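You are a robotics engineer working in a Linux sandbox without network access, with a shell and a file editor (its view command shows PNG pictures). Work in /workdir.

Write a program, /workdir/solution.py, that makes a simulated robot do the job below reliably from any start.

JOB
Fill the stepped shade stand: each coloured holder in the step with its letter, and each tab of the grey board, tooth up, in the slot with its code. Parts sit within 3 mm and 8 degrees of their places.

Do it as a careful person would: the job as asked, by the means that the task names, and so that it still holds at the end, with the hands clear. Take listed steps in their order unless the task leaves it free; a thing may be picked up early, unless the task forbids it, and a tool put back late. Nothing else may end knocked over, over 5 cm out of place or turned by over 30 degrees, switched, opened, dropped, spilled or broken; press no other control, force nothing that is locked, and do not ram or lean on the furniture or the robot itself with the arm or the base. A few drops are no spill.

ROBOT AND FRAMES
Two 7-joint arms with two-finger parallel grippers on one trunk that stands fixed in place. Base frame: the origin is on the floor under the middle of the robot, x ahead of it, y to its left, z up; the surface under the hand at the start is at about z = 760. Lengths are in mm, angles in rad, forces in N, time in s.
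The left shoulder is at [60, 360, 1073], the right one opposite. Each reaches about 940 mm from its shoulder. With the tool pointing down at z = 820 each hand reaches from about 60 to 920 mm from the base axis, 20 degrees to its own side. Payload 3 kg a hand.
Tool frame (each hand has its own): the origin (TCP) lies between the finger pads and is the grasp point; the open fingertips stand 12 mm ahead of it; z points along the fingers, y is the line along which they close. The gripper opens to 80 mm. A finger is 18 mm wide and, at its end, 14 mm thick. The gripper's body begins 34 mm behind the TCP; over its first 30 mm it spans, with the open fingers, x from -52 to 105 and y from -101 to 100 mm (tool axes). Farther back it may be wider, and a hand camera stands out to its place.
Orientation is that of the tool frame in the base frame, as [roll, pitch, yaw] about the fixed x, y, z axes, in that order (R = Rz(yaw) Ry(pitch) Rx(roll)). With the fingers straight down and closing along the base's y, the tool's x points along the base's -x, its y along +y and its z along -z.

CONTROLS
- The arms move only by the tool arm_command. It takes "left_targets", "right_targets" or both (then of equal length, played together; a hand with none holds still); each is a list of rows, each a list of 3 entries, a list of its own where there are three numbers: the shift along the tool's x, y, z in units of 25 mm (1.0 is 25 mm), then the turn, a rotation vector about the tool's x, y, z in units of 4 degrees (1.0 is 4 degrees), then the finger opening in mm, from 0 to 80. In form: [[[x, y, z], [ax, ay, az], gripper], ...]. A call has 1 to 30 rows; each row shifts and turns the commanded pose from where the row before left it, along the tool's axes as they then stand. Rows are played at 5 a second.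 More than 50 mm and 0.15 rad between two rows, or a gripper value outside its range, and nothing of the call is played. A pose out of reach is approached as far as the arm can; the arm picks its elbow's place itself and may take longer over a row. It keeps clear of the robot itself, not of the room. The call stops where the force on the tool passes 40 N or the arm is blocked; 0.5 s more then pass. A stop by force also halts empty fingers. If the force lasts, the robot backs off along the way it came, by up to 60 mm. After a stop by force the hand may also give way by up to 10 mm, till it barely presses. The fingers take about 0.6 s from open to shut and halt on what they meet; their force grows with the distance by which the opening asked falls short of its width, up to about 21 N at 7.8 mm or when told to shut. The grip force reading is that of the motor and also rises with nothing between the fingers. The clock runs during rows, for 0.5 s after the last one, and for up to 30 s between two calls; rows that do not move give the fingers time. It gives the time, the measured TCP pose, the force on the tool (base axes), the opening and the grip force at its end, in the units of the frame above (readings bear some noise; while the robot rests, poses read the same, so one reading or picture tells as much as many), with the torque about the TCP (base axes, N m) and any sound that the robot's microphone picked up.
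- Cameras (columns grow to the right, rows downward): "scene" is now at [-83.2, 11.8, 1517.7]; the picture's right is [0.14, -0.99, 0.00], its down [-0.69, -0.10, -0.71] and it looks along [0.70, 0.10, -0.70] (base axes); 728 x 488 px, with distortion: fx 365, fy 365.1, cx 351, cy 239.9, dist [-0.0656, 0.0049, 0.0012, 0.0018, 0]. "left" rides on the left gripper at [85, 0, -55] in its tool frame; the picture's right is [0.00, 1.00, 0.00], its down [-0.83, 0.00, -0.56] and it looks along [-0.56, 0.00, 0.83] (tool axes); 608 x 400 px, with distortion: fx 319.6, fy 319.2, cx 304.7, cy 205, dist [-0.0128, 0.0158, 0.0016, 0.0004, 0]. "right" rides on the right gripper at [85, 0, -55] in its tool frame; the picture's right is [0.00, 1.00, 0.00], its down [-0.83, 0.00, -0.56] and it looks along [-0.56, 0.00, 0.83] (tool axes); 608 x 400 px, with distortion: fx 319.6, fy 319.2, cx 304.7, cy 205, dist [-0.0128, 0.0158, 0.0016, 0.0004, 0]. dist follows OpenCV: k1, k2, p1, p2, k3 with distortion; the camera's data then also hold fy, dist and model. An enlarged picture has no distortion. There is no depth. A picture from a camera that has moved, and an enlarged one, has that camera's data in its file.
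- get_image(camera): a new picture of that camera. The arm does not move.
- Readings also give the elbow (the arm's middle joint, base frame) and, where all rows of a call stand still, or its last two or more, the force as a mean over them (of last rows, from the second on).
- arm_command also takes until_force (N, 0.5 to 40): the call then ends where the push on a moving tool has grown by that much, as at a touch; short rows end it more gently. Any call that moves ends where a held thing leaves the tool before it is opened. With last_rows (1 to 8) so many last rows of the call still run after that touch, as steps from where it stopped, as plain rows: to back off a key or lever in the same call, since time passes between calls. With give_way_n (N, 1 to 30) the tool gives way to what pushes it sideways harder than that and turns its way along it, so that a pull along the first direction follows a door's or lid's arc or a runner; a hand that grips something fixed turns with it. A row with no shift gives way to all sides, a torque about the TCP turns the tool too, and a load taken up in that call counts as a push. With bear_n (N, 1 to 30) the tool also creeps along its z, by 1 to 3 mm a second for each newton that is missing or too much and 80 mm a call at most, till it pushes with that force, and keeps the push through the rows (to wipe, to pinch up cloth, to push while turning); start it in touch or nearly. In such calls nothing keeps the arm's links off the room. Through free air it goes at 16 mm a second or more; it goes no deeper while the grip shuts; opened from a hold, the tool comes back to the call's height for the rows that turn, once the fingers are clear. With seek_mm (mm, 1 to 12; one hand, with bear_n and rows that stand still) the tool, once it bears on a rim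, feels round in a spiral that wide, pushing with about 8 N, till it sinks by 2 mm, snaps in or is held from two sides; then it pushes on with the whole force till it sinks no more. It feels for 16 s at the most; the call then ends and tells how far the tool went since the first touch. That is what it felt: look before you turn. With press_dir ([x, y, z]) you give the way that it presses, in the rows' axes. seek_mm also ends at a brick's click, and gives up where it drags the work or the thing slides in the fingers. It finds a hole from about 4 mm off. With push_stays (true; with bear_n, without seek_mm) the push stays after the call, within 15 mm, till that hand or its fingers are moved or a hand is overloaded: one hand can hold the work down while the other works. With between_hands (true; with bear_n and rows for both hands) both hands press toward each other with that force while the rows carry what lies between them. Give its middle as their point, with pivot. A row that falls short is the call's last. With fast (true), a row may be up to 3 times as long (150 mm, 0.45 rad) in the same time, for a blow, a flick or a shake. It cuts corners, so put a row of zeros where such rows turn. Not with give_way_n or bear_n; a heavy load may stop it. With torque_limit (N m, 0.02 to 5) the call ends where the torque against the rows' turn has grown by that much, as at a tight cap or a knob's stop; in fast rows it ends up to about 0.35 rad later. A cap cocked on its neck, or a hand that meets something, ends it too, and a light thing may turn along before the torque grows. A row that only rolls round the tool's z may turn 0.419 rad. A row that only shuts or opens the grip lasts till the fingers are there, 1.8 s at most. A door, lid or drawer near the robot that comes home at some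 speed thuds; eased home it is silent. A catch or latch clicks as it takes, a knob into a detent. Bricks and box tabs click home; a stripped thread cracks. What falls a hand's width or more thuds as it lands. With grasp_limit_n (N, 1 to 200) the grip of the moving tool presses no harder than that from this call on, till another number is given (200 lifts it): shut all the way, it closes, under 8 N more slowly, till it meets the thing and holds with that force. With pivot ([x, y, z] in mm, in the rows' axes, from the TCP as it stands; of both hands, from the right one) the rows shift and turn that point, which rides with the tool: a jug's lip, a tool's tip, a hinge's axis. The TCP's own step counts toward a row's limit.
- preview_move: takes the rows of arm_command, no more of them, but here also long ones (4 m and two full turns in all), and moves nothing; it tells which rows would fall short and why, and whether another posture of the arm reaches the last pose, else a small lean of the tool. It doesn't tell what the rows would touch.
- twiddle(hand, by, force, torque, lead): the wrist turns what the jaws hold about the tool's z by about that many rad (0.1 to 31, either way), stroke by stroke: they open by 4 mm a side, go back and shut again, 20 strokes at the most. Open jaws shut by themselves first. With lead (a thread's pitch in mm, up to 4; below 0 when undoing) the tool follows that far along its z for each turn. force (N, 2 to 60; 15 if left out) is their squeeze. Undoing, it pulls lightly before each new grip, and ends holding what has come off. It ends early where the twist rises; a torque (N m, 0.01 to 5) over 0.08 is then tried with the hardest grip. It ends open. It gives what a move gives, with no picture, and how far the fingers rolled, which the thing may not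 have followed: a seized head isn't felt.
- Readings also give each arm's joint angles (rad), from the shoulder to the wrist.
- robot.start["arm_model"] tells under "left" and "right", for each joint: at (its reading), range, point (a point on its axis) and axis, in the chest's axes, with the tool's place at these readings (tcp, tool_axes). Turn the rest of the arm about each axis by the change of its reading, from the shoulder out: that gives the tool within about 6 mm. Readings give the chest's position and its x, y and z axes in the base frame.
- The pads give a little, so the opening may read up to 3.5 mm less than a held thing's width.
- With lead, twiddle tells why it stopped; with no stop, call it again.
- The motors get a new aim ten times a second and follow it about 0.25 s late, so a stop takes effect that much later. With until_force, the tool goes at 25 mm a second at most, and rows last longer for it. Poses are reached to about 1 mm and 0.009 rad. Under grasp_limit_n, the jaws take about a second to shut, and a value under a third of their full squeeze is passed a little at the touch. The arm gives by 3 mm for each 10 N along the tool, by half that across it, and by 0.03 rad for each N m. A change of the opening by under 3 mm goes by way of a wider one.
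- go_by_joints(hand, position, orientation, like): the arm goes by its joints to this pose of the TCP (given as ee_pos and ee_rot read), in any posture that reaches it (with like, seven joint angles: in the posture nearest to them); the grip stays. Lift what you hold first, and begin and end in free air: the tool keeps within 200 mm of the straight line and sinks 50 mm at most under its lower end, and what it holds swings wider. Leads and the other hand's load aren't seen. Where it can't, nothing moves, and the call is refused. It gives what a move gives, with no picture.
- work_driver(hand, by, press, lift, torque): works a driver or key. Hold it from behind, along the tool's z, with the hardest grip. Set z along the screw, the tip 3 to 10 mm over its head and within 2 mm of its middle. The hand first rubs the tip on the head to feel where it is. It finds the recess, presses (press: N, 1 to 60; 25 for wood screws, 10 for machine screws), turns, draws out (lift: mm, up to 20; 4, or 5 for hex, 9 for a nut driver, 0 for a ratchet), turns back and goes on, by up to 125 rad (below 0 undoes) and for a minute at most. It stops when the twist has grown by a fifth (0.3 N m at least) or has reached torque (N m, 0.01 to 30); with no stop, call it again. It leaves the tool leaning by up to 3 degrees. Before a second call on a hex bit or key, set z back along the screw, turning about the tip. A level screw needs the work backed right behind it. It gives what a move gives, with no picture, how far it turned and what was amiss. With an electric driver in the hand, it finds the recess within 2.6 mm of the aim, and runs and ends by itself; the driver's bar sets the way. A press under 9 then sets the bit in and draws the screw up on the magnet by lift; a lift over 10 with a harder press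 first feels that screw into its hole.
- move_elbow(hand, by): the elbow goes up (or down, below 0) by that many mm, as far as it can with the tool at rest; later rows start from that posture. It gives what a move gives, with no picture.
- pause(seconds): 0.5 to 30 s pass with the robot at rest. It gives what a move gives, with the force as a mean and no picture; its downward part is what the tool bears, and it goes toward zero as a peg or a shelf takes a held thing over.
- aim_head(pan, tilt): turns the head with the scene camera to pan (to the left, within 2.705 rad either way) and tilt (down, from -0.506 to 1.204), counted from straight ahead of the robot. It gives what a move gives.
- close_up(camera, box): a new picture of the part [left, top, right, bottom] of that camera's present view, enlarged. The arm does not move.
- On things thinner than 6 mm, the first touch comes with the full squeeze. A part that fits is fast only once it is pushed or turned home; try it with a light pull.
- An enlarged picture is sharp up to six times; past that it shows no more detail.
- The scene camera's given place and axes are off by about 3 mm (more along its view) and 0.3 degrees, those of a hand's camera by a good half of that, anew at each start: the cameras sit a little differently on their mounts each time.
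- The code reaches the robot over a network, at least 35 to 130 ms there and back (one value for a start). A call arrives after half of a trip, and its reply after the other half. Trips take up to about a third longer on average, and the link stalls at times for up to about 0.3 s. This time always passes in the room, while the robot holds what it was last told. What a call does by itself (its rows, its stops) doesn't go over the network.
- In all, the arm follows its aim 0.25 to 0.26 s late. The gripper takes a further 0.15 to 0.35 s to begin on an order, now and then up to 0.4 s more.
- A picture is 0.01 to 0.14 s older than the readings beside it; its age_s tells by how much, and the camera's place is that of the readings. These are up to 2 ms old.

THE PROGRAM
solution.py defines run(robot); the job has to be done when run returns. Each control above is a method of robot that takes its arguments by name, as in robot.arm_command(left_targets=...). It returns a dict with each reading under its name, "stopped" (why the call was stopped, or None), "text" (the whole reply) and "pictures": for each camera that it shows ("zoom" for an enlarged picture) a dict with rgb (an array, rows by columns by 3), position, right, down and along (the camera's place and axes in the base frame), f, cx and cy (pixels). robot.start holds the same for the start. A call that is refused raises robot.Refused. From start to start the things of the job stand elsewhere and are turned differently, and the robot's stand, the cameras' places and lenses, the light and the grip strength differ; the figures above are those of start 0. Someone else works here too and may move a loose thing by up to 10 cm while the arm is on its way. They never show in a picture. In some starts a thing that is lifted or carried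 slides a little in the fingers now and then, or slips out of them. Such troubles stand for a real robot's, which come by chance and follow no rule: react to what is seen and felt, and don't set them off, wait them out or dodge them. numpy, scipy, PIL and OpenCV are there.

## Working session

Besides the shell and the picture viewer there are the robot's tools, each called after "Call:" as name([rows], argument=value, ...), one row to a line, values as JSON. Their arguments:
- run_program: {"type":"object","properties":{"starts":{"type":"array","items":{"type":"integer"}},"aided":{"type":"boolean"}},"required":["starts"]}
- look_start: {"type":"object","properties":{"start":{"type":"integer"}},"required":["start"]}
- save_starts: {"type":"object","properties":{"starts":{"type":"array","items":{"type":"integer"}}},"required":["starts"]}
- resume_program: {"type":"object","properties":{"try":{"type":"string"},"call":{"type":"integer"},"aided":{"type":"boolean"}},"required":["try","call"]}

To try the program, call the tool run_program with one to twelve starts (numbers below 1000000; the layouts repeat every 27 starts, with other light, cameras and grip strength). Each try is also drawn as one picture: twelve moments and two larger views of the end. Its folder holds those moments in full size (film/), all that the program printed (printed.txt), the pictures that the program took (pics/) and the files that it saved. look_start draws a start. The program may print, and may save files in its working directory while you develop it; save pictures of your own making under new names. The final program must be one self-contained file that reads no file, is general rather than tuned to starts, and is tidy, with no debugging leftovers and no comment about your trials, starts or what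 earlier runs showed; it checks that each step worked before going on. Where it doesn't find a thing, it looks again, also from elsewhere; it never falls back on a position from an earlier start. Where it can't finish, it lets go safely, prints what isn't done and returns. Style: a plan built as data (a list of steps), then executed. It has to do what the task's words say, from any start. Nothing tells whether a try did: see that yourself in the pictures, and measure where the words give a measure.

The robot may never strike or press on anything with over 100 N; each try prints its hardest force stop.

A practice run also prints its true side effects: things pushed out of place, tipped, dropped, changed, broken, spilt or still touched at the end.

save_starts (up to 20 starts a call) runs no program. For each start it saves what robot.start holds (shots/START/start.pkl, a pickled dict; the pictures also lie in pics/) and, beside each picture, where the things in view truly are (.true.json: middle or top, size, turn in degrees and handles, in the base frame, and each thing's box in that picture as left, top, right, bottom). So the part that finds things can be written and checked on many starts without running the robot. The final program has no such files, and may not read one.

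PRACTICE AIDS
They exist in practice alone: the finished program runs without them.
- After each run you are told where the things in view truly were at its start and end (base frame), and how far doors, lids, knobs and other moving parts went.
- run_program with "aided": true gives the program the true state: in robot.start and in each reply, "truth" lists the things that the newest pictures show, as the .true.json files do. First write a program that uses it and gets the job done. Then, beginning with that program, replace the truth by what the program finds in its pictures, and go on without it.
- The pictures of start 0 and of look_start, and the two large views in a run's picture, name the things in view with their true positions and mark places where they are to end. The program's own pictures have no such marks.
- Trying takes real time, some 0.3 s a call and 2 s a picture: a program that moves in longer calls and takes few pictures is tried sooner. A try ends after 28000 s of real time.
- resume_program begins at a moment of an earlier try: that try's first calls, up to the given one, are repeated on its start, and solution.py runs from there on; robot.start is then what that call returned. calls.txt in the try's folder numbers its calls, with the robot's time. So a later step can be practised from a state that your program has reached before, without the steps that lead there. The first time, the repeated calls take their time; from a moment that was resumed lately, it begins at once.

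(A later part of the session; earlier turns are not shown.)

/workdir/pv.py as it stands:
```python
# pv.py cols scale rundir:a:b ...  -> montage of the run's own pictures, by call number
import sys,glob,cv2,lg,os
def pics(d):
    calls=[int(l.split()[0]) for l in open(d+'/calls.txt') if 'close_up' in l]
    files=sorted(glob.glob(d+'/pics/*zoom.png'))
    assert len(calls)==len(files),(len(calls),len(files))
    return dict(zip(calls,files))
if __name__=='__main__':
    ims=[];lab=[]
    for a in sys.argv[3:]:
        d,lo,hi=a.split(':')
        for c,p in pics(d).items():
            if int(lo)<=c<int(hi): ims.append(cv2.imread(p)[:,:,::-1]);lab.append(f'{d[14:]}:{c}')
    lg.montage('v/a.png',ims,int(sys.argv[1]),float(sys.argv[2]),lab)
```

```bash
cd /workdir; sed -n 330,660p src/2_vision.py
```

```text
        variance = mean_under(light ** 2, window) - mean_under(light, window) ** 2
        merits.append(cv2.filter2D(light, -1, pattern / norm(pattern))
                      / np.sqrt(window.sum() * (np.maximum(variance, 0) + 0.05)))
    return [shift(x, y, DESK_Z + BOARD_THICKNESS) @ turn("z", yaw)
            for _, x, y, yaw in chart.peaks(merits, yaws, BOARD_GUESSES, 80)]


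def fit_board(guess, view):
    """The board near a guess, as far as one view from afar can tell."""
    motions = desk_motions(guess[:3, 3], spread(69, 3), spread(20, 2))
    return search_shape(BOARD_WITH_STAND, guess, view, motions, (10, 10, 0.1, 0.01, 0.01, 3), blur=1.6, tries=6)


def refit_board(board, view):
    """The board as one close view shows it, starting from a frame that is nearly right."""
    motions = desk_motions(board[:3, 3], spread(18, 1.5), lifts=spread(4, 2))
    return search_shape(BOARD_WITH_STAND, board, view, motions, (4, 4, 4, 0.5, 0.5, 1))


def calibrate(board, views):
    """The board frame on which the views agree; their cameras' seats are corrected to it."""
    lenses = list({id(view.lens): view.lens for view in views}.values())
    doubt = np.array([20, 20, 0.7, 0.001, 0.001, 0.05] + [1.5, 1.5, 2, 0.003, 0.003, 0.003] * len(lenses))
    sightings = []
    for view in views:
        fit = refit_board(board, view)
        if fit.support > 0.6:
            points, pixels, _ = view.edge_points(BOARD_WITH_STAND, fit.frame)
            sightings.append((view, place(inv(fit.frame), points[::8]), pixels[::8]))
    if any(sum(view.lens is lens for view, _, _ in sightings) < 3 for lens in lenses):
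        raise Trouble("the hand cameras did not see the stand well enough")

    def misses(values):
        """The values and the views' errors, each in units of what is to be expected."""
        motions = [motion_of(six) for six in (values * doubt).reshape(-1, 6)]
        for lens, seat in zip(lenses, motions[1:]):
            lens.seat = seat
        return np.concatenate([values] + [
            (view.project(place(board @ motions[0], points)) - pixels).ravel()
            / (AIMING_ERROR * view.focal * np.sqrt(len(points) / 4)) for view, points, pixels in sightings])

    values = least_squares(misses, np.zeros(len(doubt)), loss="soft_l1").x
    if norm(misses(values)) > 12:
        raise Trouble("the views of the stand do not agree")
    note("calibrated", len(sightings), norm(misses(values)), values * doubt)
    return board @ motion_of((values * doubt)[:6])


def board_white(views, board):
    """The colour that the grey board has in the views of one camera, leaving out what is overexposed."""
    points = place(board, [[(x, y, 0) for y in spread(190, 10) for x in (-85, -65, -45, -25, 90)]])
    solids = [(board, BOARD_WITH_STAND.boxes)]
    colours = np.vstack([view.read(points)[0, view.shows(points[0], solids)] for view in views])
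    brightest = colours.max(1)
    return np.median(colours[brightest <= max(235, np.percentile(brightest, 25))], 0)


def patch_costs(view, board, x, z):
    """How far the colour of a step's letter patches lies from that of each letter."""
    rims = [[(x + dx, y + dy, z) for dx in spread(6, 1) for dy in (-5, 5)] for y in (-LETTER_PATCH_Y, LETTER_PATCH_Y)]
    colours = view.read(place(board, rims)).reshape(-1, 3)
    vivid = colours[np.argsort(np.ptp(colours / view.lens.white, axis=1))[-16:]]
    return colour_letter_costs(vivid.mean(0), view.lens.white)


def step_letters(views, board):
    """The letter of each step, from the front one back."""
    costs = np.median([[patch_costs(view, board, x, z) for x, z in STEPS] for view in views], 0)
    rows, columns = linear_sum_assignment(costs)
    if costs[rows, columns].max() > 25:
        raise Trouble("the letters of the steps are not clear")
    return [LETTERS[k] for k in columns]


def guess_holder(letter, views, chart):
    """Likely places (merit, x, y, yaw) of a holder: bars of its colour and size."""
    points = chart.at(DESK_Z + 18)
    colour, seen = np.zeros((2, *points.shape[:2]), np.float32)
    for view in views:
        image = cv2.morphologyEx(colourfulness(view.rgb, view.lens.white, letter), cv2.MORPH_CLOSE, np.ones((3, 3)))
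        weight = view.inside(view.project(points)) * view.read(points, np.float32(~view.covered()))
        colour += weight * view.read(points, image)
        seen += weight
    colour /= np.maximum(seen, 1)
    yaws = np.arange(0, 180, 6)
    merits = [mean_under(colour, chart.oblong(yaw, (12, 48), 90))
              - 1.5 * mean_under(colour, chart.oblong(yaw, (38, 78), 90) - chart.oblong(yaw, (25, 63), 90))
              for yaw in yaws]
    return [peak for peak in chart.peaks(merits, yaws, 3, 60) if peak[0] > 0.2]


# How a holder can lie: its roll about its long axis, and the height of its middle.
HOLDER_RESTS = [(0, 12.0), (90, 12.0), (-90, 12.0), (180, 12.0), (59, 13.4), (-59, 13.4)]
HOLDER_DOUBT = (5, 5, 5, 8, 6, 6)


def refit_holder(letter, frame, view, reach=6.0):
    """The holder near a frame; the support counts its edges and its print alike."""
    motions = desk_motions(place(frame, HOLDER.centre), spread(reach, 1.5), spread(reach, 3), (-4, 0, 4))
    fit = search_shape(HOLDER, frame, view, motions, HOLDER_DOUBT, blur=1.0, tries=2)
    return Fit(fit.frame, (fit.support + print_match(letter, fit.frame, view)) / 2)


def fit_holder(letter, guesses, view):
    """The holder near one of the guesses (x, y, ground, yaw), whichever way it lies there."""
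    fits = []
    for (roll, height), (x, y, ground, yaw), flip in itertools.product(HOLDER_RESTS, guesses, (0, 180)):
        frame = shift(x, y, ground + height) @ turn("z", yaw + flip) @ turn("y", roll)
        fits.append(refit_holder(letter, frame @ shift(*-HOLDER.centre), view, reach=12))
        if fits[-1].support > 0.8:
            break
    fits.sort(key=lambda fit: -fit.support)
    note("rests", [round(float(f.support), 2) for f in fits[:6]], len(fits))
    for fit in fits[:3]:
        for pitch in (0, -7, 7):
            fits.append(refit_holder(letter, fit.frame @ about(HOLDER.centre, turn("x", pitch)), view, reach=4.5))
    return max(fits, key=lambda fit: fit.support)


def refit_level(shape, frame, view, reach):
    """The shape near a frame, given that it can only have slid and turned on the level."""
    unmoved = fit_shape(shape, frame, [view], (0.7, 0.7, 0.1, 0.02, 0.02, 0.03), reaches=(1.5, 1.0, 0.72))
    motions = desk_motions(place(frame, shape.centre), spread(reach, 1.5), spread(reach / 2, 1.5))
    moved = search_shape(shape, frame, view, motions, (2, 2, 0.1, 0.02, 0.02, 1), tries=2)
    return moved if moved.support > unmoved.support + 0.04 else unmoved


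def find_level(shape, frame, view):
    """The shape within a hand's breadth of a frame, on the same level."""
    motions = desk_motions(place(frame, shape.centre), spread(108, 6), spread(40, 5))
    rough = search_shape(shape, frame, view, motions, (6, 6, 0.1, 0.02, 0.02, 4), blur=3.0, tries=6)
    return max((refit_level(shape, start, view, 7.5) for start in (frame, rough.frame)), key=lambda fit: fit.support)


# ---------------------------------------------------------------------------- finding a fallen tab

BAND_TINTS = {"A": (0.8, -0.35, -0.45), "B": (0.5, 0.3, -0.8), "C": (-0.72, 0.05, 0.68)}
BAND_MIDDLE = np.array([-TAB_HALF[0], 0, np.mean(TAB_BAND)])
TAB_TURNS = np.array([turn("z", yaw) @ turn("y", 90 - pitch) @ turn("z", roll) @ shift(*-BAND_MIDDLE)
                      for pitch in (0, 25, -25, 50, 70, 90) for roll in spread(90, 30)
                      for yaw in range(0, 360, 10) if pitch < 90 or roll == 0])
CODE_FACE = tab_face(-1, TAB_CODE_Z, 15)._replace(height=9)
CODE_SPOTS = face_points(CODE_FACE)[1::3, 1::3].reshape(-1, 3)
BAND_SPOTS = np.array([BAND_MIDDLE + (0, y, z + dz) for z in (0, -7.5, 7.5) for y in (-3, 0, 3) for dz in (-2, 0, 2)])
CODE_INK = {code: cv2.GaussianBlur(printed(CODE_FACE, [(code, 0, 0)], 8.6), (0, 0), 1.8)[1::3, 1::3].ravel()
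            for code in CODES}
ANY_CODE = np.linalg.qr(np.c_[np.ones(len(CODE_SPOTS)), CODE_SPOTS[:, 1:], np.mean(list(CODE_INK.values()), 0)])[0]


def tint(view, letter):
    """How strongly each pixel leans toward the colour that goes with a letter, from 0 to 1."""
    white = np.float32(view.lens.white / view.lens.white.mean())
    hue = np.log(cv2.GaussianBlur(view.rgb, (0, 0), 1) / white + 15)
    hue -= hue.mean(2, keepdims=True)
    toward = hue @ np.float32(BAND_TINTS[letter])
    return np.clip((toward - 2 * np.sqrt(abs((hue ** 2).sum(2) - toward ** 2))) / 0.15, 0, 1)


class LabelFinder:
    """Looks in a view for a tab's label: its code, and the coloured band on grey next to that."""

    def __init__(self, code, view, spot):
        self.code, self.view, self.distance = code, view, norm(spot - view.eye)
        self.dark = -cv2.GaussianBlur(view.rgb.mean(2), (0, 0), 0.3 * view.pixels_per_mm(spot))
        self.tint = tint(view, code[0])

    def matches(self, frames):
        """How well the view shows the label for each frame of the tab; 1 is best.

        Half of the score is for what sets the code apart from any other code.
        """
        rays = self.view.eye - frames[:, :3, 3]
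        tints = self.view.read(place_all(frames, BAND_SPOTS), self.tint).reshape(len(frames), 3, -1).mean(2)
        score = 0.6 * (np.minimum((tints[:, 0] - tints[:, 1:].max(1)) / 0.6, 1) - 1)
        score -= -(frames[:, :3, 0] * rays).sum(1) < 0.35 * norm(rays, axis=1)
        dark = self.view.read(place_all(frames, CODE_SPOTS), self.dark)
        for common in (ANY_CODE[:, :3], ANY_CODE):
            seen, ink = (shades - shades @ common @ common.T for shades in (dark, CODE_INK[self.code]))
            score += 0.5 * seen @ ink / (norm(ink) * (norm(seen, axis=1) + 10))
        return score

    def bands(self, count=14):
        """Points that may be the band: coloured, with no colour on two opposite sides."""
        scale = self.view.focal / self.distance
        tints, angles = cv2.GaussianBlur(self.tint, (0, 0), 1.2 * scale), np.arange(8) * np.pi / 8
        merit = tints - np.min([np.maximum(np.roll(tints, step, (0, 1)), np.roll(tints, -step, (0, 1)))
                                for step in np.int32(7 * scale * np.c_[np.sin(angles), np.cos(angles)])], 0)
        peaks = np.argwhere((merit > 0.2) & (merit == cv2.dilate(merit, disc(int(3.5 * scale)))))
        pixels = peaks[np.argsort(-merit[tuple(peaks.T)])[:count], ::-1]
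        rays = np.c_[(pixels - self.view.middle) / self.view.focal, np.ones(len(pixels))]
        return place(self.view.frame, rays * self.distance / norm(rays, axis=1, keepdims=True))

    def slid(self, frames, slides):
        """The frames, each moved along the line of sight by each of the distances."""
        ray = place(frames[0], BAND_MIDDLE) - self.view.eye
        return np.concatenate([shift(*slide * ray / norm(ray)) @ frames for slide in slides])

    def guess(self):
        """The best fit of the label; its distance from the camera is vague."""
        facing_turns = TAB_TURNS[TAB_TURNS[:, :3, 0] @ self.view.frame[:3, 2] > 0.1]
        fits = [climb([self], self.slid(shift(*band) @ facing_turns, (-40, -5))) for band in self.bands()]
        return max(fits, key=lambda fit: fit.support, default=Fit(None, 0.0))


@functools.lru_cache
def small_moves(round_number):
    steps = np.random.default_rng(round_number).normal(size=(40, 6)) * (0.8, 0.8, 0.8, 0.07, 0.07, 0.14)
    return np.array([np.eye(4)] + [about(CODE_FACE.middle, motion_of(step * 0.8 ** round_number)) for step in steps])


def climb(finders, frames, patient=False):
    """The best fit of a label that small moves from the frames lead to."""
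    for round_number in range(12 if patient else 9):
        merit = np.mean([finder.matches(frames) for finder in finders], 0)
        best = frames[np.argsort(-merit)[:8]]
        if not patient and merit.max() < min(0.1 + 0.12 * round_number, 0.6):
            break
        moved = (best[:, None] @ small_moves(round_number)).reshape(-1, 4, 4)
        frames = np.concatenate([moved, finders[0].slid(best, (-8, -3, 3, 8))])
    return Fit(best[0], merit.max())


def fit_tab(finder, guess, others):
    """The tab that a finder has guessed, made exact by other views; label and edges count alike."""
    finders = [finder] + [LabelFinder(finder.code, view, guess[:3, 3]) for view in others]
    rough = climb(finders, finder.slid(guess[None], spread(50, 2)), patient=True)
    turned = shift(*place(rough.frame, BAND_MIDDLE)) @ TAB_TURNS
    lengthwise, crosswise = (turned[:, :3, axis] @ finder.view.frame[:3, 2] > 0 for axis in (2, 1))
    fits = []
    for frames in [rough.frame[None]] + [turned[2 * lengthwise + crosswise == slope] for slope in range(4)]:
        label = climb(finders, frames, patient=True)
        edges = fit_shape(TAB, label.frame, [each.view for each in finders], (1, 1, 1, 3, 3, 5), (1.2, 0.8))
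        fits.append(Fit(edges.frame, (label.support + edges.support) / 2))
    return max(fits, key=lambda fit: fit.support)


def resting_tab(frame, grounds):
    """A tab's frame with its front up, or else to the left or the robot (front and back look alike).

    A tab that nearly lies flat on one of the grounds is taken to do so exactly.
    """
    frame = max((frame, frame @ turn("z", 180)), key=lambda f: 0.5 * f[2, 1] - f[2, 0] + 0.3 * f[0, 0])
    x, y, z = place(frame, TAB.centre)
    for ground in grounds:
        if frame[2, 0] < -0.97 and abs(frame[2, 2]) < 0.14 and abs(ground + TAB_REST - z) < 2.5:
            return (shift(x, y, ground + TAB_REST) @ turn("z", heading(frame[:, 2])) @ turn("y", 90 - TAB_SLANT)
                    @ shift(*-TAB.centre))
    return frame


# ---------------------------------------------------------------------------- mapping the clutter

BASELINE = 30.0
LOWEST, TALLEST = 44.0, 280.0
NEAR_ENOUGH, FARTHEST = 480.0, 620.0
MISMATCH_UNIT = 20000


def texture(view):
    """The colours and shading slopes of a picture; these do not change with the exposure."""
    red, green, blue = cv2.split(cv2.GaussianBlur(np.log(view.rgb + 15), (0, 0), 0.8))
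    grey = (red + green + blue) / 12
    return np.dstack([red - green, blue - green, cv2.Sobel(grey, -1, 1, 0), cv2.Sobel(grey, -1, 0, 1)])


def mismatches(view, others, nearnesses):
    """For each inverse depth and pixel, how much the other views differ from the view there."""
    size, own = view.rgb.shape[1::-1], texture(view)
    lens = np.array([[view.focal, 0, view.middle[0]], [0, view.focal, view.middle[1]], [0, 0, 1]])
    costs = np.zeros((*size[::-1], len(nearnesses)), np.uint16)
    for other in others:
        motion, image = inv(other.frame) @ view.frame, texture(other)
        clear = np.float32(~other.covered())
        for k, nearness in enumerate(nearnesses):
            plane = lens @ (motion[:3, :3] + np.outer(motion[:3, 3], (0, 0, nearness))) @ inv(lens)
            there, seen = (cv2.warpPerspective(layer, inv(plane), size) for layer in (image, clear))
            difference = cv2.transform(cv2.absdiff(there, own), np.ones((1, 4)))
            cost = cv2.blur(np.minimum(difference, 0.35), (5, 5)) / len(others) + (seen < 0.5)
            costs[..., k] += np.uint16(MISMATCH_UNIT * cost)
    return costs


def surface_points(view, others):
    """Points, in the camera's frame, on the edges that views from close by also show."""
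    nearnesses = np.arange(1 / 1000, 1 / 110, 0.75 / (BASELINE * view.focal))
    costs = mismatches(view, others, nearnesses)
    best = np.clip(costs.argmin(2), 2, len(nearnesses) - 3)
    around = best[..., None] + np.arange(-2, 3)
    _, before, least, after, _ = np.moveaxis(np.take_along_axis(costs, around, 2) / MISMATCH_UNIT, 2, 0)
    np.put_along_axis(costs, around, MISMATCH_UNIT, 2)
    rival = costs.min(2) / MISMATCH_UNIT
    level = best + 0.5 * (before - after) / np.maximum(before + after - 2 * least, 1e-6)
    sure = (rival > 1.35 * least + 0.009) & (np.max([before, after, rival], 0) < 1) & ~view.covered()
    patches = np.int16(16 * sure * np.clip(level, 0, len(nearnesses)))
    cv2.filterSpeckles(patches, 0, 60, 16)
    slope = np.hypot(*(norm(cv2.Sobel(view.tone, -1, *order), axis=2) for order in ((1, 0), (0, 1))))
    rows, columns = np.nonzero((patches > 0) & (slope > 0.5 * cv2.dilate(slope, np.ones((7, 7)))))
    rays = np.c_[(np.c_[columns, rows] - view.middle) / view.focal, np.ones(len(rows))]
    points = rays / np.interp(level[rows, columns], range(len(nearnesses)), nearnesses)[:, None]
    return np.float32(points[norm(points, axis=1) < FARTHEST])


def clutter_edges(chart, points, ranges):
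    """How high the points reach over the desk; those seen from afar only count where none is close."""
    near = ranges < NEAR_ENOUGH
    points = points[near | (KDTree(points[near]).query(points, distance_upper_bound=41)[0] > 40)]
    levels = np.arange(LOWEST, TALLEST, 4.0)
    cells = np.c_[chart.cells(points), (points[:, 2] - DESK_Z - LOWEST) // 4].astype(int)
    counts = np.zeros((*chart.xy.shape[:2], len(levels)), np.float32)
    np.add.at(counts, tuple(cells[((cells >= 0) & (cells < counts.shape)).all(1)].T), 1)
    dense = (counts > 0) & (27 * ndimage.uniform_filter(counts, 3) > 7.5)
    return (dense * np.float32(levels + 4)).max(2)


def clutter_heights(tops):
    """Two maps of the things whose edges reach so high: a generous one and a lean one."""
    heights = np.zeros_like(tops)
    for level in np.arange(LOWEST + 4, TALLEST, 8.0):
        blobs, count = ndimage.label(ndimage.binary_dilation(tops >= level, iterations=3))
        for cells in ((blobs == k + 1) & (tops >= level) for k in range(count)):
            if cells.sum() < 12 and not heights[cells].any():
                tops = tops * ~cells
                continue
            filled = np.zeros_like(heights)
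            hull = cv2.convexHull(cv2.findNonZero(np.uint8(cells)))
            cv2.fillConvexPoly(filled, hull, float(min(tops[cells].max(), level * (1 + level / 270))))
            heights = np.maximum(heights, filled)
    return heights, cv2.morphologyEx(tops, cv2.MORPH_CLOSE, disc(7))
```

```bash
cd /workdir; cat src/4_planning.py; cat src/3_arms.py
```

```text
# ---------------------------------------------------------------------------- planning moves

# Left of the board, from here back and from this height up, the arms keep out for the bench lamp.
ROOF_X, ROOF_Y, ROOF_Z = -25.0, 325.0, 1150.0
SAMPLES_PER_ROW = 4
TOUCHING = 40.0


class Terrain:
    """How high everything on the desk reaches, and the room that this leaves for an arm."""

    def __init__(self, chart, ground, board, solids):
        self.chart, self.board = chart, board
        tops = np.zeros_like(ground)
        boxes = [place(frame, corners_of(box)) for frame, boxes in solids for box in boxes]
        for corners in sorted(boxes, key=lambda corners: corners[:, 2].max()):
            footprint = cv2.convexHull(chart.cells(corners)[:, ::-1].copy())
            cv2.fillConvexPoly(tops, footprint, corners[:, 2].max())
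        self.heights = {0: np.maximum(ground, tops)}

    def over(self, points, margin):
        """The height of each point over all that lies within the margin of it."""
        if margin not in self.heights:
            self.heights[margin] = cv2.dilate(self.heights[0], disc(margin))
        return points[..., 2] - self.chart.value(self.heights[margin], points, DESK_Z)

    def room(self, points, margin):
        return self.over(points, margin).min(-1)

    def bumping(self, before, after):
        """How unwelcome it is to slide a part's points from here to there: into something, or up an edge."""
        depths = -self.over(after, 1) * (self.over(before, 1) > -3.5)
        return 8 * (depths > 10).any(-1) + np.minimum(16, 250 * (abs(depths - 7) < 3.5).mean(-1))

    def under_roof(self, underside):
        x, y, _ = np.moveaxis(place(inv(self.board), underside), -1, 0)
        return ~((x > ROOF_X) & (y > ROOF_Y) & (underside[..., 2] + 60 > ROOF_Z)).any(-1)

    def bodies(self, model, tools, openings):
        """The tool frames within reach, by number; for each the points of the fingers, those of
        hand and forearm, and how near the joints come to their limits."""
        postures, reached = model.solve(tools)
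        underside = model.underside(postures)
        chosen = np.flatnonzero(reached & self.under_roof(underside))
        tools, postures = tools[chosen], postures[chosen]
        shut, parted = jaws(0.0), jaws(1.0)
        fingers = place_all(tools, shut + np.reshape(openings, (-1, 1, 1))[chosen] * (parted - shut))
        bulk = np.hstack([place_all(tools, HAND_SKIN), underside[chosen]])
        slack = np.minimum(postures - model.limits[:, 0], model.limits[:, 1] - postures)
        return chosen, fingers, bulk, np.maximum(0, 1 - slack / 0.3).sum(1)

    def strain(self, model, tools, openings, spare=0):
        """How unwelcome each tool frame is; infinite if out of reach or touching something."""
        strain = np.full(len(tools), np.inf)
        hopeful = np.flatnonzero((tools[:, 2, 2] < 0.1) & (self.room(place_all(tools, HAND_SKIN[::20]), 4) > 2))
        for batch in batches(hopeful, 50):
            chosen, fingers, bulk, stretch = self.bodies(model, tools[batch], np.array(openings)[batch])
            free = (self.room(fingers, 1 + spare) > 0.4 + spare) & (self.room(bulk, 4 + spare) > 2 + spare)
            close = sum(self.room(points, margin + spare) < height + spare for points, margin, height in (
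                (bulk, 12, 7), (bulk, 7, 4), (bulk, 7, 4), (fingers, 4, 0.4)))
            strain[batch[chosen]] = np.where(free, close + 2 * stretch, np.inf)
        return strain

    def crowding(self, model, tools, openings):
        """Like the strain, but by degrees, so that a search can follow it; TOUCHING is too much."""
        crowding = np.full(len(tools), 10 * TOUCHING)
        chosen, fingers, bulk, stretch = self.bodies(model, tools, openings)
        crowding[chosen] = 2 * stretch
        for points, margin, height, weight in (
                (fingers, 1, 0.4, TOUCHING), (fingers, 3, 0.4, 1), (bulk, 2, 1, TOUCHING),
                (bulk, 4, 2, 4), (bulk, 6, 3, 2), (bulk, 9, 5, 1.5), (bulk, 12, 7, 1)):
            count = (self.over(points, margin) < height).sum(1)
            crowding[chosen] += weight * ((count > 0) + 0.1 * np.log1p(count))
        return crowding

    def route(self, model, keys, carried):
        """Frames that lead through the keys and over all that is in the way, and a cost for them.

        carried are the points of the fingers and their load, in the tool's frame.
        """
        postures = sweep(model, keys)
        tools, underside = model.tools(postures), model.underside(postures)
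        points = np.hstack([place_all(tools, np.vstack([HAND_SKIN, carried])), underside])
        lacking = ndimage.maximum_filter1d(12 - self.room(points, 10), 2 * SAMPLES_PER_ROW + 1)
        lifts = arch_over(np.maximum(lacking[::SAMPLES_PER_ROW], 0))
        frames = [raised(tool, lift) for tool, lift in zip(tools[::SAMPLES_PER_ROW], lifts)]
        postures, reached = model.solve(np.array(frames))
        unfit = ~(reached & self.under_roof(model.underside(postures)))
        pauses = [2 if lift > 15 else 1 for lift in lifts[[0, -1]]]
        frames = frames[:1] * pauses[0] + frames[1:-1] + frames[-1:] * pauses[1]
        return frames[int(lifts[0] == 0):] + [keys[-1]], lifts.max() + 300 * unfit.mean() + 200 * unfit.any()

    def viewpoint(self, model, target, offset, yaw):
        """The cost and the tool frame of a look at the target, from about target + offset."""
        slides = spread(0.6, 0.15)
        strays = np.array([(x, y, 0) for x in slides for y in slides])
        eyes = target + offset + strays * norm(offset)
        rays = target + (eyes - target)[:, None] * np.linspace(0.15, 1, 60)[:, None]
        eye_costs = 9 * norm(strays, axis=1) + 6 * (self.room(rays, 0) < 0)
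        rolls = np.array([turn("z", roll) @ inv(CAMERA_MOUNT) for roll in range(0, 360, 15)])
        tools = (np.array([aimed(eye, target) for eye in eyes])[:, None] @ rolls).reshape(-1, 4, 4)
        twist = abs((heading(tools[:, :2, 1].T) - 90 - yaw + 180) % 360 - 180)
        costs = np.repeat(eye_costs, len(rolls)) + 2 * np.arccos(-tools[:, 2, 2]) ** 2 + twist / 90
        for batch in batches(costs.argsort(), 50):
            total = costs[batch] + self.strain(model, tools[batch], np.full(len(batch), 80), spare=14)
            if total.min() < np.inf:
                return total.min(), tools[batch[total.argmin()]]
        return np.inf, None


def aimed(eye, target):
    """A camera frame at the eye that looks at the target."""
    along = (target - eye) / norm(target - eye)
    right = np.cross(along, (1, 0, 0.5))
    right /= norm(right)
    return frame_of(eye, [right, np.cross(along, right), along])


def sweep(model, keys):
    """Postures that lead by the joints, at an even pace, through the key frames."""
    postures = model.solve(np.array(keys))[0]

    def between(shares):
        return np.transpose([np.interp(shares, range(len(keys)), joint) for joint in postures.T])

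    shares = np.linspace(0, len(keys) - 1, 37)
    tools = model.tools(between(shares))
    rows = np.cumsum([0] + [max(distance / (0.85 * PACE), angle / 7, 1e-6)
                            for distance, angle in map(gap, tools, tools[1:])])
    samples = np.linspace(0, rows[-1], SAMPLES_PER_ROW * (int(rows[-1]) + 1) + 1)
    return between(np.interp(samples, rows, shares))


def arch_over(values):
    """The lowest curve without dips that lies over the values."""
    arch = values.copy()
    for i, j in itertools.combinations(range(len(values)), 2):
        arch[i:j + 1] = np.maximum(arch[i:j + 1], np.linspace(values[i], values[j], j + 1 - i))
    return arch


def cheapest_chain(leg_costs):
    """The nodes on the cheapest way from the first node to the last, or none if there is no way."""
    totals, before = dijkstra(np.where(np.isinf(leg_costs), 0, leg_costs), indices=0, return_predecessors=True)
    chain = [len(leg_costs) - 1]
    while np.isfinite(totals[-1]) and chain[0] != 0:
        chain.insert(0, before[chain[0]])
    return chain if chain[0] == 0 else []


# ---------------------------------------------------------------------------- the arms

SIDES = {"left": 1, "right": -1}
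CAMERA_MOUNT = frame_of((85, 0, -55), [(0, 1, 0), (-0.8275, 0, -0.5614), (-0.5614, 0, 0.8275)])
FINGER_TIP = 12.0
HAND_BOXES = np.array([
    block(21, 101, -108, -34), block(31, 40, -108, -70), block(13, 17, -82, -44, -41),  # body
    block(17, 15, -83, -48, 93), block(24, 7, -98, -68, 54),  # camera and its bracket
    block(25, 46, -146, -108, 0, 46), block(8, 52, -128, -108, 0, -52)], float)  # handle, cable
FINGER_BOXES = np.array([((-9, 0, -6), (9, 14.5, FINGER_TIP)), ((-10, 3, -12), (10, 19, -6)),
                         ((-10, 6, -18), (10, 23, -12)), ((-11, 6, -34), (11, 27.5, -18))], float)
HAND_SKIN = np.vstack([skin(box, 6.0) for box in HAND_BOXES])
FINGER_SKIN = np.vstack([skin(box, 3.0) for box in FINGER_BOXES])
UNDERSIDE = np.array([(np.cos(a) * np.sin(b), np.sin(a) * np.sin(b), -np.cos(b))
                      for b, count in ((0, 1), (0.4, 7), (0.8, 12), (1.2, 16), (1.57, 16))
                      for a in np.arange(count) * 2 * np.pi / count])
ROW_LIMIT = 30
PACE = 45.0
STRAIGHTEST_ELBOW = 0.68


def both_fingers(points, opening):
    moved = points + (0, opening / 2, 0)
    return np.concatenate([moved, moved * (1, -1, 1)])


def jaws(opening):
    """Points on both fingers and on the path of their tips as they close."""
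    path = [(x, share * opening, FINGER_TIP) for x in spread(9, 4.5) for share in spread(0.4, 0.1)]
    return np.vstack([both_fingers(FINGER_SKIN, opening), path])


def gripper_boxes(opening):
    return np.concatenate([HAND_BOXES, np.sort(both_fingers(FINGER_BOXES, opening), axis=1)])


class Kinematics:
    """An arm's joints and bulk. Postures keep the third joint at zero, so the elbow is up."""

    def __init__(self, start, side):
        model = start["arm_model"][side]
        chest = frame_of(start["chest position"], start["chest axes"])
        self.rest, self.limits = np.array(model["at"]), np.array(model["range"])
        self.limits = self.limits + (0.12, -0.12)
        self.limits[3, 0], self.limits[5, 0] = STRAIGHTEST_ELBOW, 0.25
        self.pivots, self.axes = place(chest, model["point"]), model["axis"] @ chest[:3, :3].T
        self.axes /= norm(self.axes, axis=1, keepdims=True)
        self.tool = chest @ frame_of(model["tcp"], model["tool_axes"])
        self.twists = np.zeros((7, 4, 4))
        self.twists[:, :3, :3] = np.cross(np.eye(3), self.axes[:, None])
        self.twists[:, :3, 3] = np.cross(self.pivots, self.axes)
        wrist = self.pivots[4]
        back = self.axes[4] * np.sign(self.axes[4] @ (self.pivots[3] - wrist))
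        inward = -SIDES[side] * self.axes[5]
        self.forearm = np.array([np.r_[wrist + a * back + b * inward, radius] for a, b, radius in (
            (0, 0, 56), (0, 75, 56), (70, 75, 48), (140, 45, 52), (210, 10, 58), (280, 0, 60), (350, 0, 62))])
        self.wrist = np.array([(0, 0, -130, 51), (0, 0, -165, 49), (0, 0, -207, 53), (0, 0, -235, 50)], float)

    def links(self, postures):
        """For each joint, how the link behind it has moved from the rest posture."""
        angles = (postures - self.rest).T[..., None, None]
        twists = self.twists[:, None]
        turns = np.eye(4) + np.sin(angles) * twists + (1 - np.cos(angles)) * (twists @ twists)
        return np.array(list(itertools.accumulate(turns, np.matmul)))

    def tools(self, postures):
        return self.links(postures)[-1] @ self.tool

    def solve(self, goals):
        """A posture for each tool frame, and whether it really gets there."""
        postures = np.tile((0.0, 0.5, 0.0, 1.6, 0.0, 1.1, 0.0), (len(goals), 1))
        postures[:, 0] = np.arctan2(*(goals[:, :2, 3] - self.pivots[0, :2]).T[::-1]) * self.axes[0, 2]
        left_over = inv(self.tools(postures)) @ goals
        postures[:, 6] = (self.axes[6] @ self.tool[:3, 2]) * np.arctan2(
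            left_over[:, 1, 0] - left_over[:, 0, 1], left_over[:, 0, 0] + left_over[:, 1, 1])
        for _ in range(16):
            links = self.links(postures)
            tools = links[-1] @ self.tool
            axes = np.einsum("jnab,jb->nja", links[..., :3, :3], self.axes)
            pivots = np.einsum("jnab,jb->nja", links[..., :3, :], np.c_[self.pivots, np.ones(7)])
            effect = np.dstack([np.cross(axes, tools[:, None, :3, 3] - pivots) / 300, axes])
            effect[:, 2] = 0
            error = np.c_[(goals - tools)[:, :3, 3] / 300,
                          np.cross(tools[:, :3, :3], goals[:, :3, :3], axis=1).sum(2) / 2]
            step = np.linalg.solve(effect @ effect.transpose(0, 2, 1) + 1e-3 * np.eye(7),
                                   effect @ error[..., None])[..., 0]
            postures += step / np.maximum(1, abs(step).max(1, keepdims=True) / 0.4)
        middle = self.limits.mean(1)
        postures = (postures - middle + np.pi) % (2 * np.pi) - np.pi + middle
        within = ((postures > self.limits[:, 0]) & (postures < self.limits[:, 1])).all(1)
        return postures, within & (abs(self.tools(postures) - goals)[:, :3].max((1, 2)) < 0.1)

    def underside(self, postures):
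        """Points on the lower surface of forearm and wrist."""
        links = self.links(postures)
        balls = [place_all(frames, spheres[:, :3])[:, :, None] + spheres[:, 3:, None] * UNDERSIDE
                 for frames, spheres in ((links[4], self.forearm), (links[-1] @ self.tool, self.wrist))]
        return np.concatenate(balls, 1).reshape(len(postures), -1, 3)


class Arm:
    """One arm with its gripper and camera."""

    def __init__(self, robot, side):
        self.robot, self.side = robot, side
        self.model = Kinematics(robot.start, side)
        self.lens = Lens(robot.start["pictures"][side])
        self.read(robot.start)
        self.aim, self.opening = self.pose, 80.0

    def read(self, reply):
        self.pose = shift(*reply[self.side + "_ee_pos"])
        self.pose[:3, :3] = Rotation.from_euler("xyz", reply[self.side + "_ee_rot"]).as_matrix()
        self.posture = np.array(reply[self.side + "_joint angles"])
        self.width = float(np.clip(reply[self.side + "_gripper_width"], 0, 80))
        self.force = np.array(reply[self.side + "_force"])

    def rows_through(self, goals, pace):
        """Rows that lead straight from goal to goal, each with the frame that it ends in."""
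        at = self.aim
        for goal in goals:
            distance, angle = gap(at, goal)
            count = int(max(distance / pace, angle / 7.5)) + 1
            stride, twist = (goal - at)[:3, 3] / count, rotation_of(inv(at) @ goal) / count
            for _ in range(count):
                row = [(stride @ at[:3, :3] / 25).tolist(), (np.degrees(twist) / 4).tolist(), self.opening]
                at = shift(*stride) @ at @ spin(twist)
                yield row, at

    def play(self, goals, pace=PACE, wait=0, **options):
        """Moves through the goals and then waits some rows; gives why it stopped early, if it did."""
        steps = list(self.rows_through(list(goals) + [goals[-1]] * wait, pace))
        for batch in batches(steps, ROW_LIMIT):
            rows, ends = zip(*batch)
            reply = ask(self.robot, "arm_command", **{self.side + "_targets": list(rows)}, **options)
            self.read(reply)
            distance, angle = gap(self.pose, ends[-1])
            stopped = reply["stopped"] or ("the arm fell short" if distance > 12 or angle > 4 else None)
            lost_track = stopped or "out of reach" in reply["text"]
            trust = 1.0 if lost_track else 1 - 0.8 / max(1.0, distance / 1.6, angle / 0.8)
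            self.aim = blend(ends[-1], self.pose, trust)
            if stopped:
                return stopped
        return None

    def move(self, goals, **options):
        stopped = self.play(goals, **options)
        if stopped:
            raise Trouble(f"the {self.side} arm stopped: {stopped}")

    def aim_for(self, goal):
        """The aim that allows for the share of the present error that tends to stay."""
        return goal @ inv(blend(self.aim, self.pose, 0.45)) @ self.aim

    def settle(self, goal, point=(0, 0, 0), within=0.7):
        """Goes to a goal nearby, again and again until a point of the tool is where the goal has it."""
        for _ in range(4):
            miss = place(self.pose, point) - place(goal, point)
            if norm(miss * (1, 1, 0.6)) < within and gap(self.pose, goal)[1] < 0.8:
                return
            self.move([self.aim_for(goal)], pace=8.0, wait=1)

    def set_fingers(self, opening, **options):
        self.opening = opening
        if self.play([self.aim], **options):
            self.play([self.aim])

    def shut_slowly(self):
        """Draws a part straight between the fingers without flinging it round, then grips it firmly."""
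        for _ in range(8):
            width = self.width
            self.set_fingers(0.0, grasp_limit_n=2)
            if self.width > width - 1:
                break
        self.set_fingers(0.0, grasp_limit_n=200)

    def bear_down(self, goals, force, **options):
        """Moves through the goals while pressing straight down."""
        self.play(goals, bear_n=force, press_dir=(-self.aim[2, :3]).tolist(), **options)
        self.aim = self.pose

    def raise_elbow(self):
        if abs(self.posture[2]) > 0.3:
            self.read(ask(self.robot, "move_elbow", hand=self.side, by=300))
            self.aim = self.pose

    def look(self, points=None):
        """A picture from the hand's camera, enlarged around the points if any are given."""
        camera = self.pose @ CAMERA_MOUNT
        reply = ask(self.robot, "close_up", camera=self.side, box=self.lens.box_around(camera, points))
        fingers = self.pose, gripper_boxes(self.width)[len(HAND_BOXES):]
        return View(reply["pictures"]["zoom"], self.lens, camera, [fingers])
```

```bash
cd /workdir; cat dev.py; cat exp/e11.py; cat exp/e12.py; cat build.py; cat t94.py; cat runs/040_start50019/printed.txt | head -40;  cat runs/040_start50022/printed.txt | head -40
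```

```text
# ---- development wrapper
import pickle as _pk, time as _tm
class _Spy:
    def __init__(s, robot):
        s._r = robot; s.Refused = robot.Refused; s.start = dict(robot.start); s.n = 0; s.t = s.start.get('t'); s.truth = s.start.get('truth')
        if 'arm_model' not in s.start or 'left' not in s.start.get('pictures', {}):
            base = _pk.loads(_BASE)
            for k in base:
                if k == 'pictures' or k not in s.start: s.start[k] = base[k]
        s.start['pictures'] = {k: s.start.get('pictures', {}).get(k) or robot.get_image(camera=k)['pictures'][k] for k in ('scene', 'left', 'right')}
        if 'left_ee_pos' not in s.start: s.start = {**robot.pause(seconds=0.5), **s.start}
        s.f = open('log.pkl', 'wb'); s._keep('start', {}, s.start)
    def _keep(s, name, kw, r):
        r = dict(r)
        if r.get('pictures'):
            r['pictures'] = {k: dict(p, rgb=cv2.imencode('.png', p['rgb'])[1]) for k, p in r['pictures'].items()}
        _pk.dump((name, kw, r), s.f); s.f.flush()
    def __getattr__(s, name):
        def call(**kw):
            s.n += 1
            try:
                r = getattr(s._r, name)(**kw)
            except s.Refused as e:
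                s._keep(name, kw, {'refused': str(e)}); raise
            s._keep(name, kw, r); s.t = r.get('t', s.t); s.reply = r
            return r
        return call
_run = run
_DEV = None
def note(*a):
    line = ' '.join(str(np.round(np.asarray(x, float), 2).tolist()) if isinstance(x, (np.ndarray, float, np.floating)) else str(x) for x in a)
    with open('notes.txt', 'a') as f: f.write(f'[{_DEV.n} t{_DEV.t}] {line}\n')
def run(robot):
    global _DEV
    _DEV = _Spy(robot)
    t = _tm.process_time(); w = _tm.time()
    try:
        _run(_DEV)
    finally:
        note('END cpu', _tm.process_time() - t, 'wall', _tm.time() - w)
_rng = np.random.default_rng()
_put = Handler.put
_drops = []
def _drop_put(self, arm, berth):
    part = self.held
    if not isinstance(part, Tab) or part.mishaps or _rng.random() < 0.68 or len(_drops) > 2 or berth is not self.homes[part]:
        return _put(self, arm, berth)
    _drops.append(part)
    goal = raised(berth.frame @ self.grip.frame, berth.depth + 12)
    carried = np.vstack([both_fingers(FINGER_SKIN, 3), place(inv(self.grip.frame), part.shape.skin)])
    frames, _ = self.terrain(part).route(arm.model, [arm.aim, goal], carried)
    rows, ends = zip(*list(arm.rows_through(frames, PACE))[:30])
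    k = _rng.integers(0, max(1, len(rows) - 2))
    for row in rows[k:]:
        row[2] = arm.width + 6
    arm.read(self.robot.arm_command(**{arm.side + "_targets": list(rows)}))
    arm.aim = arm.pose
    note("DROP", part, k, len(rows), (inv(self.board.frame) @ ends[k] @ inv(self.grip.frame))[:3, 3])
    arm.set_fingers(0.0)
    raise Trouble("dropped on purpose")
Handler.put = _drop_put
_print = print
def print(*a):
    if str(a[0]).startswith(("Not in", "All ")):
        _print(*a, [p.code for p in _drops])
VAIN_SEARCH = 6
_bring = Handler.bring
def _b(self, part, berth):
    try:
        _bring(self, part, berth)
    except Trouble as t:
        if "no hand has room" in str(t): part.mishaps += 4
        raise
Handler.bring = _b
PLAN = PLAN[:9]
_old = Handler.legs_to
_saved = []
def _legs_to(job, part, goal, **k):
    if not _saved:
        _saved.append(1)
        import pickle
        fr=lambda p:(p.frame,'home' if p.berth is not None and p.berth is job.homes[p] else job.sockets.index(p.berth) if p.berth in job.sockets else None)
        pickle.dump(dict(start=job.robot.start,board=job.board.frame,stand=job.stand.frame,mid=job.chart.xy.mean((0,1)),scans=[(v.frame,c) for v,c in job.scans],
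          lens={a.side:(a.lens.seat,a.lens.white) for a in job.arms},parts={p.name:fr(p) for p in job.parts},steps={l:job.homes[h].local for l,h in job.holders.items()}),open('snap.pkl','wb'))
    return _old(job, part, goal, **k)
Handler.legs_to = _legs_to
ATTEMPTS = 1
import sys,glob,re,pickle,numpy as np
mode=sys.argv[1]
parts=sorted(glob.glob('src/[0-9]*.py'))
text=''.join(open(p).read() for p in parts)
for extra in sys.argv[2:]: text+='\n\n'+open(extra).read()
if mode=='dev':
    st=pickle.load(open('shots/0/start.pkl','rb'))
    base={k:st[k] for k in ('arm_model','chest position','chest axes')}
    text+='\n_BASE=%r\n'%pickle.dumps(base)+open('dev.py').read()
else:
    text=''.join(l for l in text.splitlines(True) if not re.match(r'\s*note\(',l)).rstrip()+'\n'
open('solution.py','w').write(text)
print(len(text.splitlines()),'lines')
exec(open('t75.py').read().split("def case")[0]);exec(open('pj.py').read())
j=make(15);B=j.board.frame
P=[c for c in pv.pics('runs/040_start50019') if c>=298]
V=own_views('runs/040_start50019',[235]+P);w=board_white([V[235]],B)
true=shift(685,-76,771)@turn('z',180)@turn('y',90)@turn('z',90)@shift(*-TAB.centre);spot=np.array([685,-76,780.]);n=0
for c in P:
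    v=V[c];v.lens.white=w
    q=place(inv(v.frame),spot);px=q[:2]/q[2]*v.focal+v.middle
    if q[2]<0 or not(30<px[0]<578 and 30<px[1]<370): continue
    f=abs(facing(v,true,CODE_FACE));F=LabelFinder('B3',v,spot);g=F.guess()
    r=j.tabs['B3'].refit(true,v,4);e=fit_shape(TAB,r.frame,[v],Tab.loose_doubt).support
    print(c,'facing %.2f dist %.0f guess %.2f'%(f,norm(q),g.support),'refit %.2f edges %.2f'%(r.support,e),'' if g.frame is None else g.frame[2,:3]);n+=1
    if n>22: break
tab B3: the right arm stopped: stopped in row 7 (right hand): the held thing left the tool; the commanded pose is now the measured one
put a tab into holder B: tab B3 is nowhere to be seen
put a tab into holder B: tab B3 is nowhere to be seen
put a tab into holder B: tab B3 is nowhere to be seen
Not in place: tab B3
holder A: the right arm stopped: stopped in row 9 (right hand): the held thing left the tool; the commanded pose is now the measured one
seat holder A: no hand has room to take holder A to its place
seat holder A: no hand has room to take holder A to its place
seat holder A: no hand has room to take holder A to its place
seat holder A: no hand has room to take holder A to its place
seat holder A: no hand has room to take holder A to its place
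seat holder A: no hand has room to take holder A to its place
put a tab into holder C: no hand has room to take tab C1 to its place
put a tab into holder C: no hand has room to take tab C1 to its place
put a tab into holder C: no hand has room to take tab C1 to its place
seat holder A: no hand has room to take holder A to its place
seat holder A: no hand has room to take holder A to its place
seat holder A: no hand has room to take holder A to its place
put a tab into holder C: no hand has room to take tab C1 to its place
put a tab into holder C: no hand has room to take tab C1 to its place
put a tab into holder C: no hand has room to take tab C1 to its place
put a tab into holder C: no hand has room to take tab C1 to its place
put a tab into holder C: no hand has room to take tab C1 to its place
put a tab into holder C: no hand has room to take tab C1 to its place
put a tab into holder C: no hand has room to take tab C1 to its place
put a tab into holder C: no hand has room to take tab C1 to its place
put a tab into holder C: no hand has room to take tab C1 to its place
Not in place: holder A, tab A1, tab A2, tab A3, tab A4, tab C1
```

```bash
cd /workdir; cat t75.py | head -60; echo ------; cat t91.py; echo ------; cat t92.py; echo -----; cat pj.py; echo ----; cat off.py; sed -n 112,135p runs/040_start50022/calls.txt | cut -c1-150
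```

```text
exec(open('fake.py').read().split("if __name__=='__main__':")[0])
class Sim(Job):
    def carry(self,part,leg):
        self.log.append(('' if part is self.subject else part.code+':')+show([leg])+('m' if leg.grip.slack is not Grip._field_defaults['slack'] else ''))
        part.frame,part.berth=leg.berth.frame,leg.berth
        if leg.berth.depth==0: part.berth=None
        self.busy_arm=leg.arm
    def drag_out(self,part,goal):
        for slide in self.slides(part,goal):
            cost,arm,tool=min(self.drag_tools(part,slide),key=lambda w:w[0])
            if cost<TOUCHING: part.frame=slide@part.frame;self.log.append('drag');return True
        return False
Job=Sim
def case(seed):
    rng=np.random.default_rng(seed);s=int(rng.integers(27));j=make(s);j.log=[];B=j.board.frame
    for h in j.holders.values(): j.note_place(h,j.homes[h].frame)
    order=[l+d for l in 'ABC' for d in rng.permutation(list('1234'))];k=int(rng.integers(12))
    for c in order[:k]: j.note_place(j.tabs[c],j.homes[j.tabs[c]].frame)
    t=j.subject=j.tabs[order[k]];a,b=t.frame[:2,3],j.homes[t].frame[:2,3];t.frame=t.berth=None;T=j.terrain()
    while True:
        xy=a+(b-a)*rng.random()+rng.normal(size=2)*30;g=766 if (abs(place(inv(B),(*xy,0))[:2])<BOARD_HALF).all() else 760
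        f=shift(*xy,g+TAB_REST)@turn('z',rng.random()*360)@turn('y',90-TAB_SLANT)@shift(*-TAB.centre)
        if T.room(place(f,TAB.skin),1)>-1.5: break
    t.frame=f
    return s,j,t,order,k
if __name__=='__main__':
  for seed in range(*map(int,sys.argv[1:3])):
    s,j,t,order,k=case(seed);t0=time.time();where=place(inv(j.board.frame),t.middle()).round(),round(heading(t.frame[:,2]))
    try: j.bring(t,j.homes[t]);res='ok'
    except Trouble as e: res='FAIL'
    print(seed,'layout',s,t.code,k,*where,res,j.log,round(time.time()-t0),flush=True)
------
exec(open('t75.py').read().split("def case")[0])
VERB=True
j=make(18);j.log=[];B=j.board.frame
A,Bh,C=j.holders.values()
def at(x,y,z,yaw,roll=0): return shift(x,y,z)@turn('z',yaw+90)@turn('y',roll)@shift(*-HOLDER.centre)
Bh.frame=at(594,254,778,-116);C.frame=at(847,-322,772,-56);A.frame=at(644,60,778,-82,-90);j.subject=A
print(A.frame[:3,0])
T=j.terrain(A)
frames,_,taking,leaving,dislike,_=map(np.array,zip(*A.grips))
for arm in j.arms:
    s=T.strain(arm.model,A.levelled()@frames,taking);print(arm.side,np.isfinite(s).sum(),[(frames[k][1,3].round(),np.degrees(np.arcsin(frames[k][1,2])).round()) for k in np.flatnonzero(np.isfinite(s))][:12])
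print([(b.local[:3,3].round().tolist()) for b in j.open_spots(A,[A.attitude()])])
t0=time.time()
try: j.bring(A,j.homes[A]);res='ok'
except Trouble as e: res='FAIL'
print(res,j.log,time.time()-t0)
------
exec(open('t91.py').read().split("print(A.frame")[0]);exec(open('pj.py').read())
true=A.frame
V=own_views('runs/040_start50022',[111,115,118,121]);w=board_white([V[111]],B)
ims=[]
for c in (115,118,121):
    v=V[c];v.lens.white=w;spot=np.array([660,60,778.])
    closer=guess_holder('A',[v],Chart(spot,130,130,3.0));v=j.for_seeing(A,v)
    fit=fit_holder('A',j.resting_guesses(v,*closer[0][1:]),v)
    print(c,round(fit.support,2),A.middle(fit.frame),'x',fit.frame[:3,0],'z',fit.frame[:3,2], 'true refit',A.refit(true,v).support,A.middle(A.refit(true,v).frame))
    ims.append(overlay(v,(HOLDER,fit.frame),k=1))
lg.montage('v/a.png',ims,3,0.8,['']*3)
-----
import pv,json
def own_views(d,calls,white=None):
    P=pv.pics(d);out={}
    for c in calls:
        m=json.load(open(P[c][:-4]+'.json'));m['rgb']=cv2.imread(P[c])[:,:,::-1].copy()
        L=Lens(m)
        if white is not None: L.white=white
        out[c]=View(m,L,camera_frame(m))
    return out
----
import pickle,json,time,glob,lg,sys
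exec(''.join(open(p).read() for p in sorted(glob.glob('src/[0-9]*.py'))))
def note(*a): pass
np.set_printoptions(suppress=True,precision=2,linewidth=170)
def views_of(d):
    L=lg.load(d);st=L[0][2]
    lens={k:Lens(st['pictures'][k]) for k in ('scene','left','right')}
    V={k:[] for k in lens};last=st;A={}
    for i,(n,kw,r) in enumerate(L):
        if 'left_ee_pos' in r: last=r
        if n=='close_up' and 'pictures' in r:
            k=kw['camera'];sol=[];P=None
            if k!='scene':
                P=shift(*last[k+'_ee_pos']);P[:3,:3]=Rotation.from_euler('xyz',last[k+'_ee_rot']).as_matrix();sol=[(P,gripper_boxes(last[k+'_gripper_width'])[len(HAND_BOXES):])]
            v=View(r['pictures']['zoom'],lens[k],camera_frame(r['pictures']['zoom']) if P is None else P@CAMERA_MOUNT,sol);v.tool=P;v.call=i;v.truth=r.get('truth');V[k].append(v);A[i]=v
    V['all']=A
    return st,lens,V
def true_board(st):
    tabs=np.array([t['centre'] for t in st['truth'] if t['name']=='sample tab']);c=(tabs.min(0)+tabs.max(0))/2-[34,0,28]
    return shift(c[0],c[1],766)
def overlay(v,*pairs,k=2):
    im=cv2.resize(v.rgb,None,fx=k,fy=k,interpolation=cv2.INTER_CUBIC).clip(0,255).astype(np.uint8)
    for (shape,frame),col in zip(pairs,[(0,255,0),(255,0,255),(0,255,255)]*9):
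        _,px,_=v.edge_points(shape,frame)
        for p in px: cv2.circle(im,tuple(int(round(x)) for x in (p+.5)*k-.5),1,col,-1)
    return im
def view_from(d):
    L=Lens(dict(rgb=d['rgb'],f=d['f'],cx=d['c'][0],cy=d['c'][1]));L.seat=d['seat'];L.white=d['white']
    return View(dict(rgb=d['rgb'],f=d['f'],cx=d['c'][0],cy=d['c'][1]),L,d['given'],d['solids'])
def restore(name):
    S=pickle.load(open(f'exp/snap_{name}.pkl','rb'))
    class R: start=S['start'];Refused=KeyError
    j=Job(R());j.board.frame,j.stand.frame=S['board'],S['stand'];j.chart=Chart(S['mid'],400,620,1.0)
    class V: pass
    for f,c in S['scans']: v=V();v.frame=f;j.scans.append((v,c))
    j.draw_map()
    for a in j.arms: a.lens.seat,a.lens.white=S['lens'][a.side]
    for l,h in j.holders.items(): j.homes[h]=Berth(j.stand,S['steps'][l],6.)
    for p in j.parts:
        p.frame,b=S['parts'][p.name];p.berth=None if b is None else j.homes[p] if b=='home' else j.sockets[b]
    return j
112 178.5 s arm_command
113 178.6 s close_up
114 181.5 s arm_command
115 181.5 s close_up
116 200.9 s arm_command
117 201.7 s arm_command
118 201.8 s close_up
119 221.4 s move_elbow
120 226.2 s arm_command
121 226.3 s close_up
122 260.7 s arm_command
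123 261.9 s move_elbow
124 266.0 s arm_command
125 268.7 s arm_command
126 269.7 s arm_command
127 272.6 s arm_command
128 272.7 s close_up
129 274.4 s arm_command
130 274.4 s close_up
131 294.8 s arm_command
132 294.9 s close_up
133 319.2 s arm_command
134 319.2 s close_up
135 355.6 s arm_command
```

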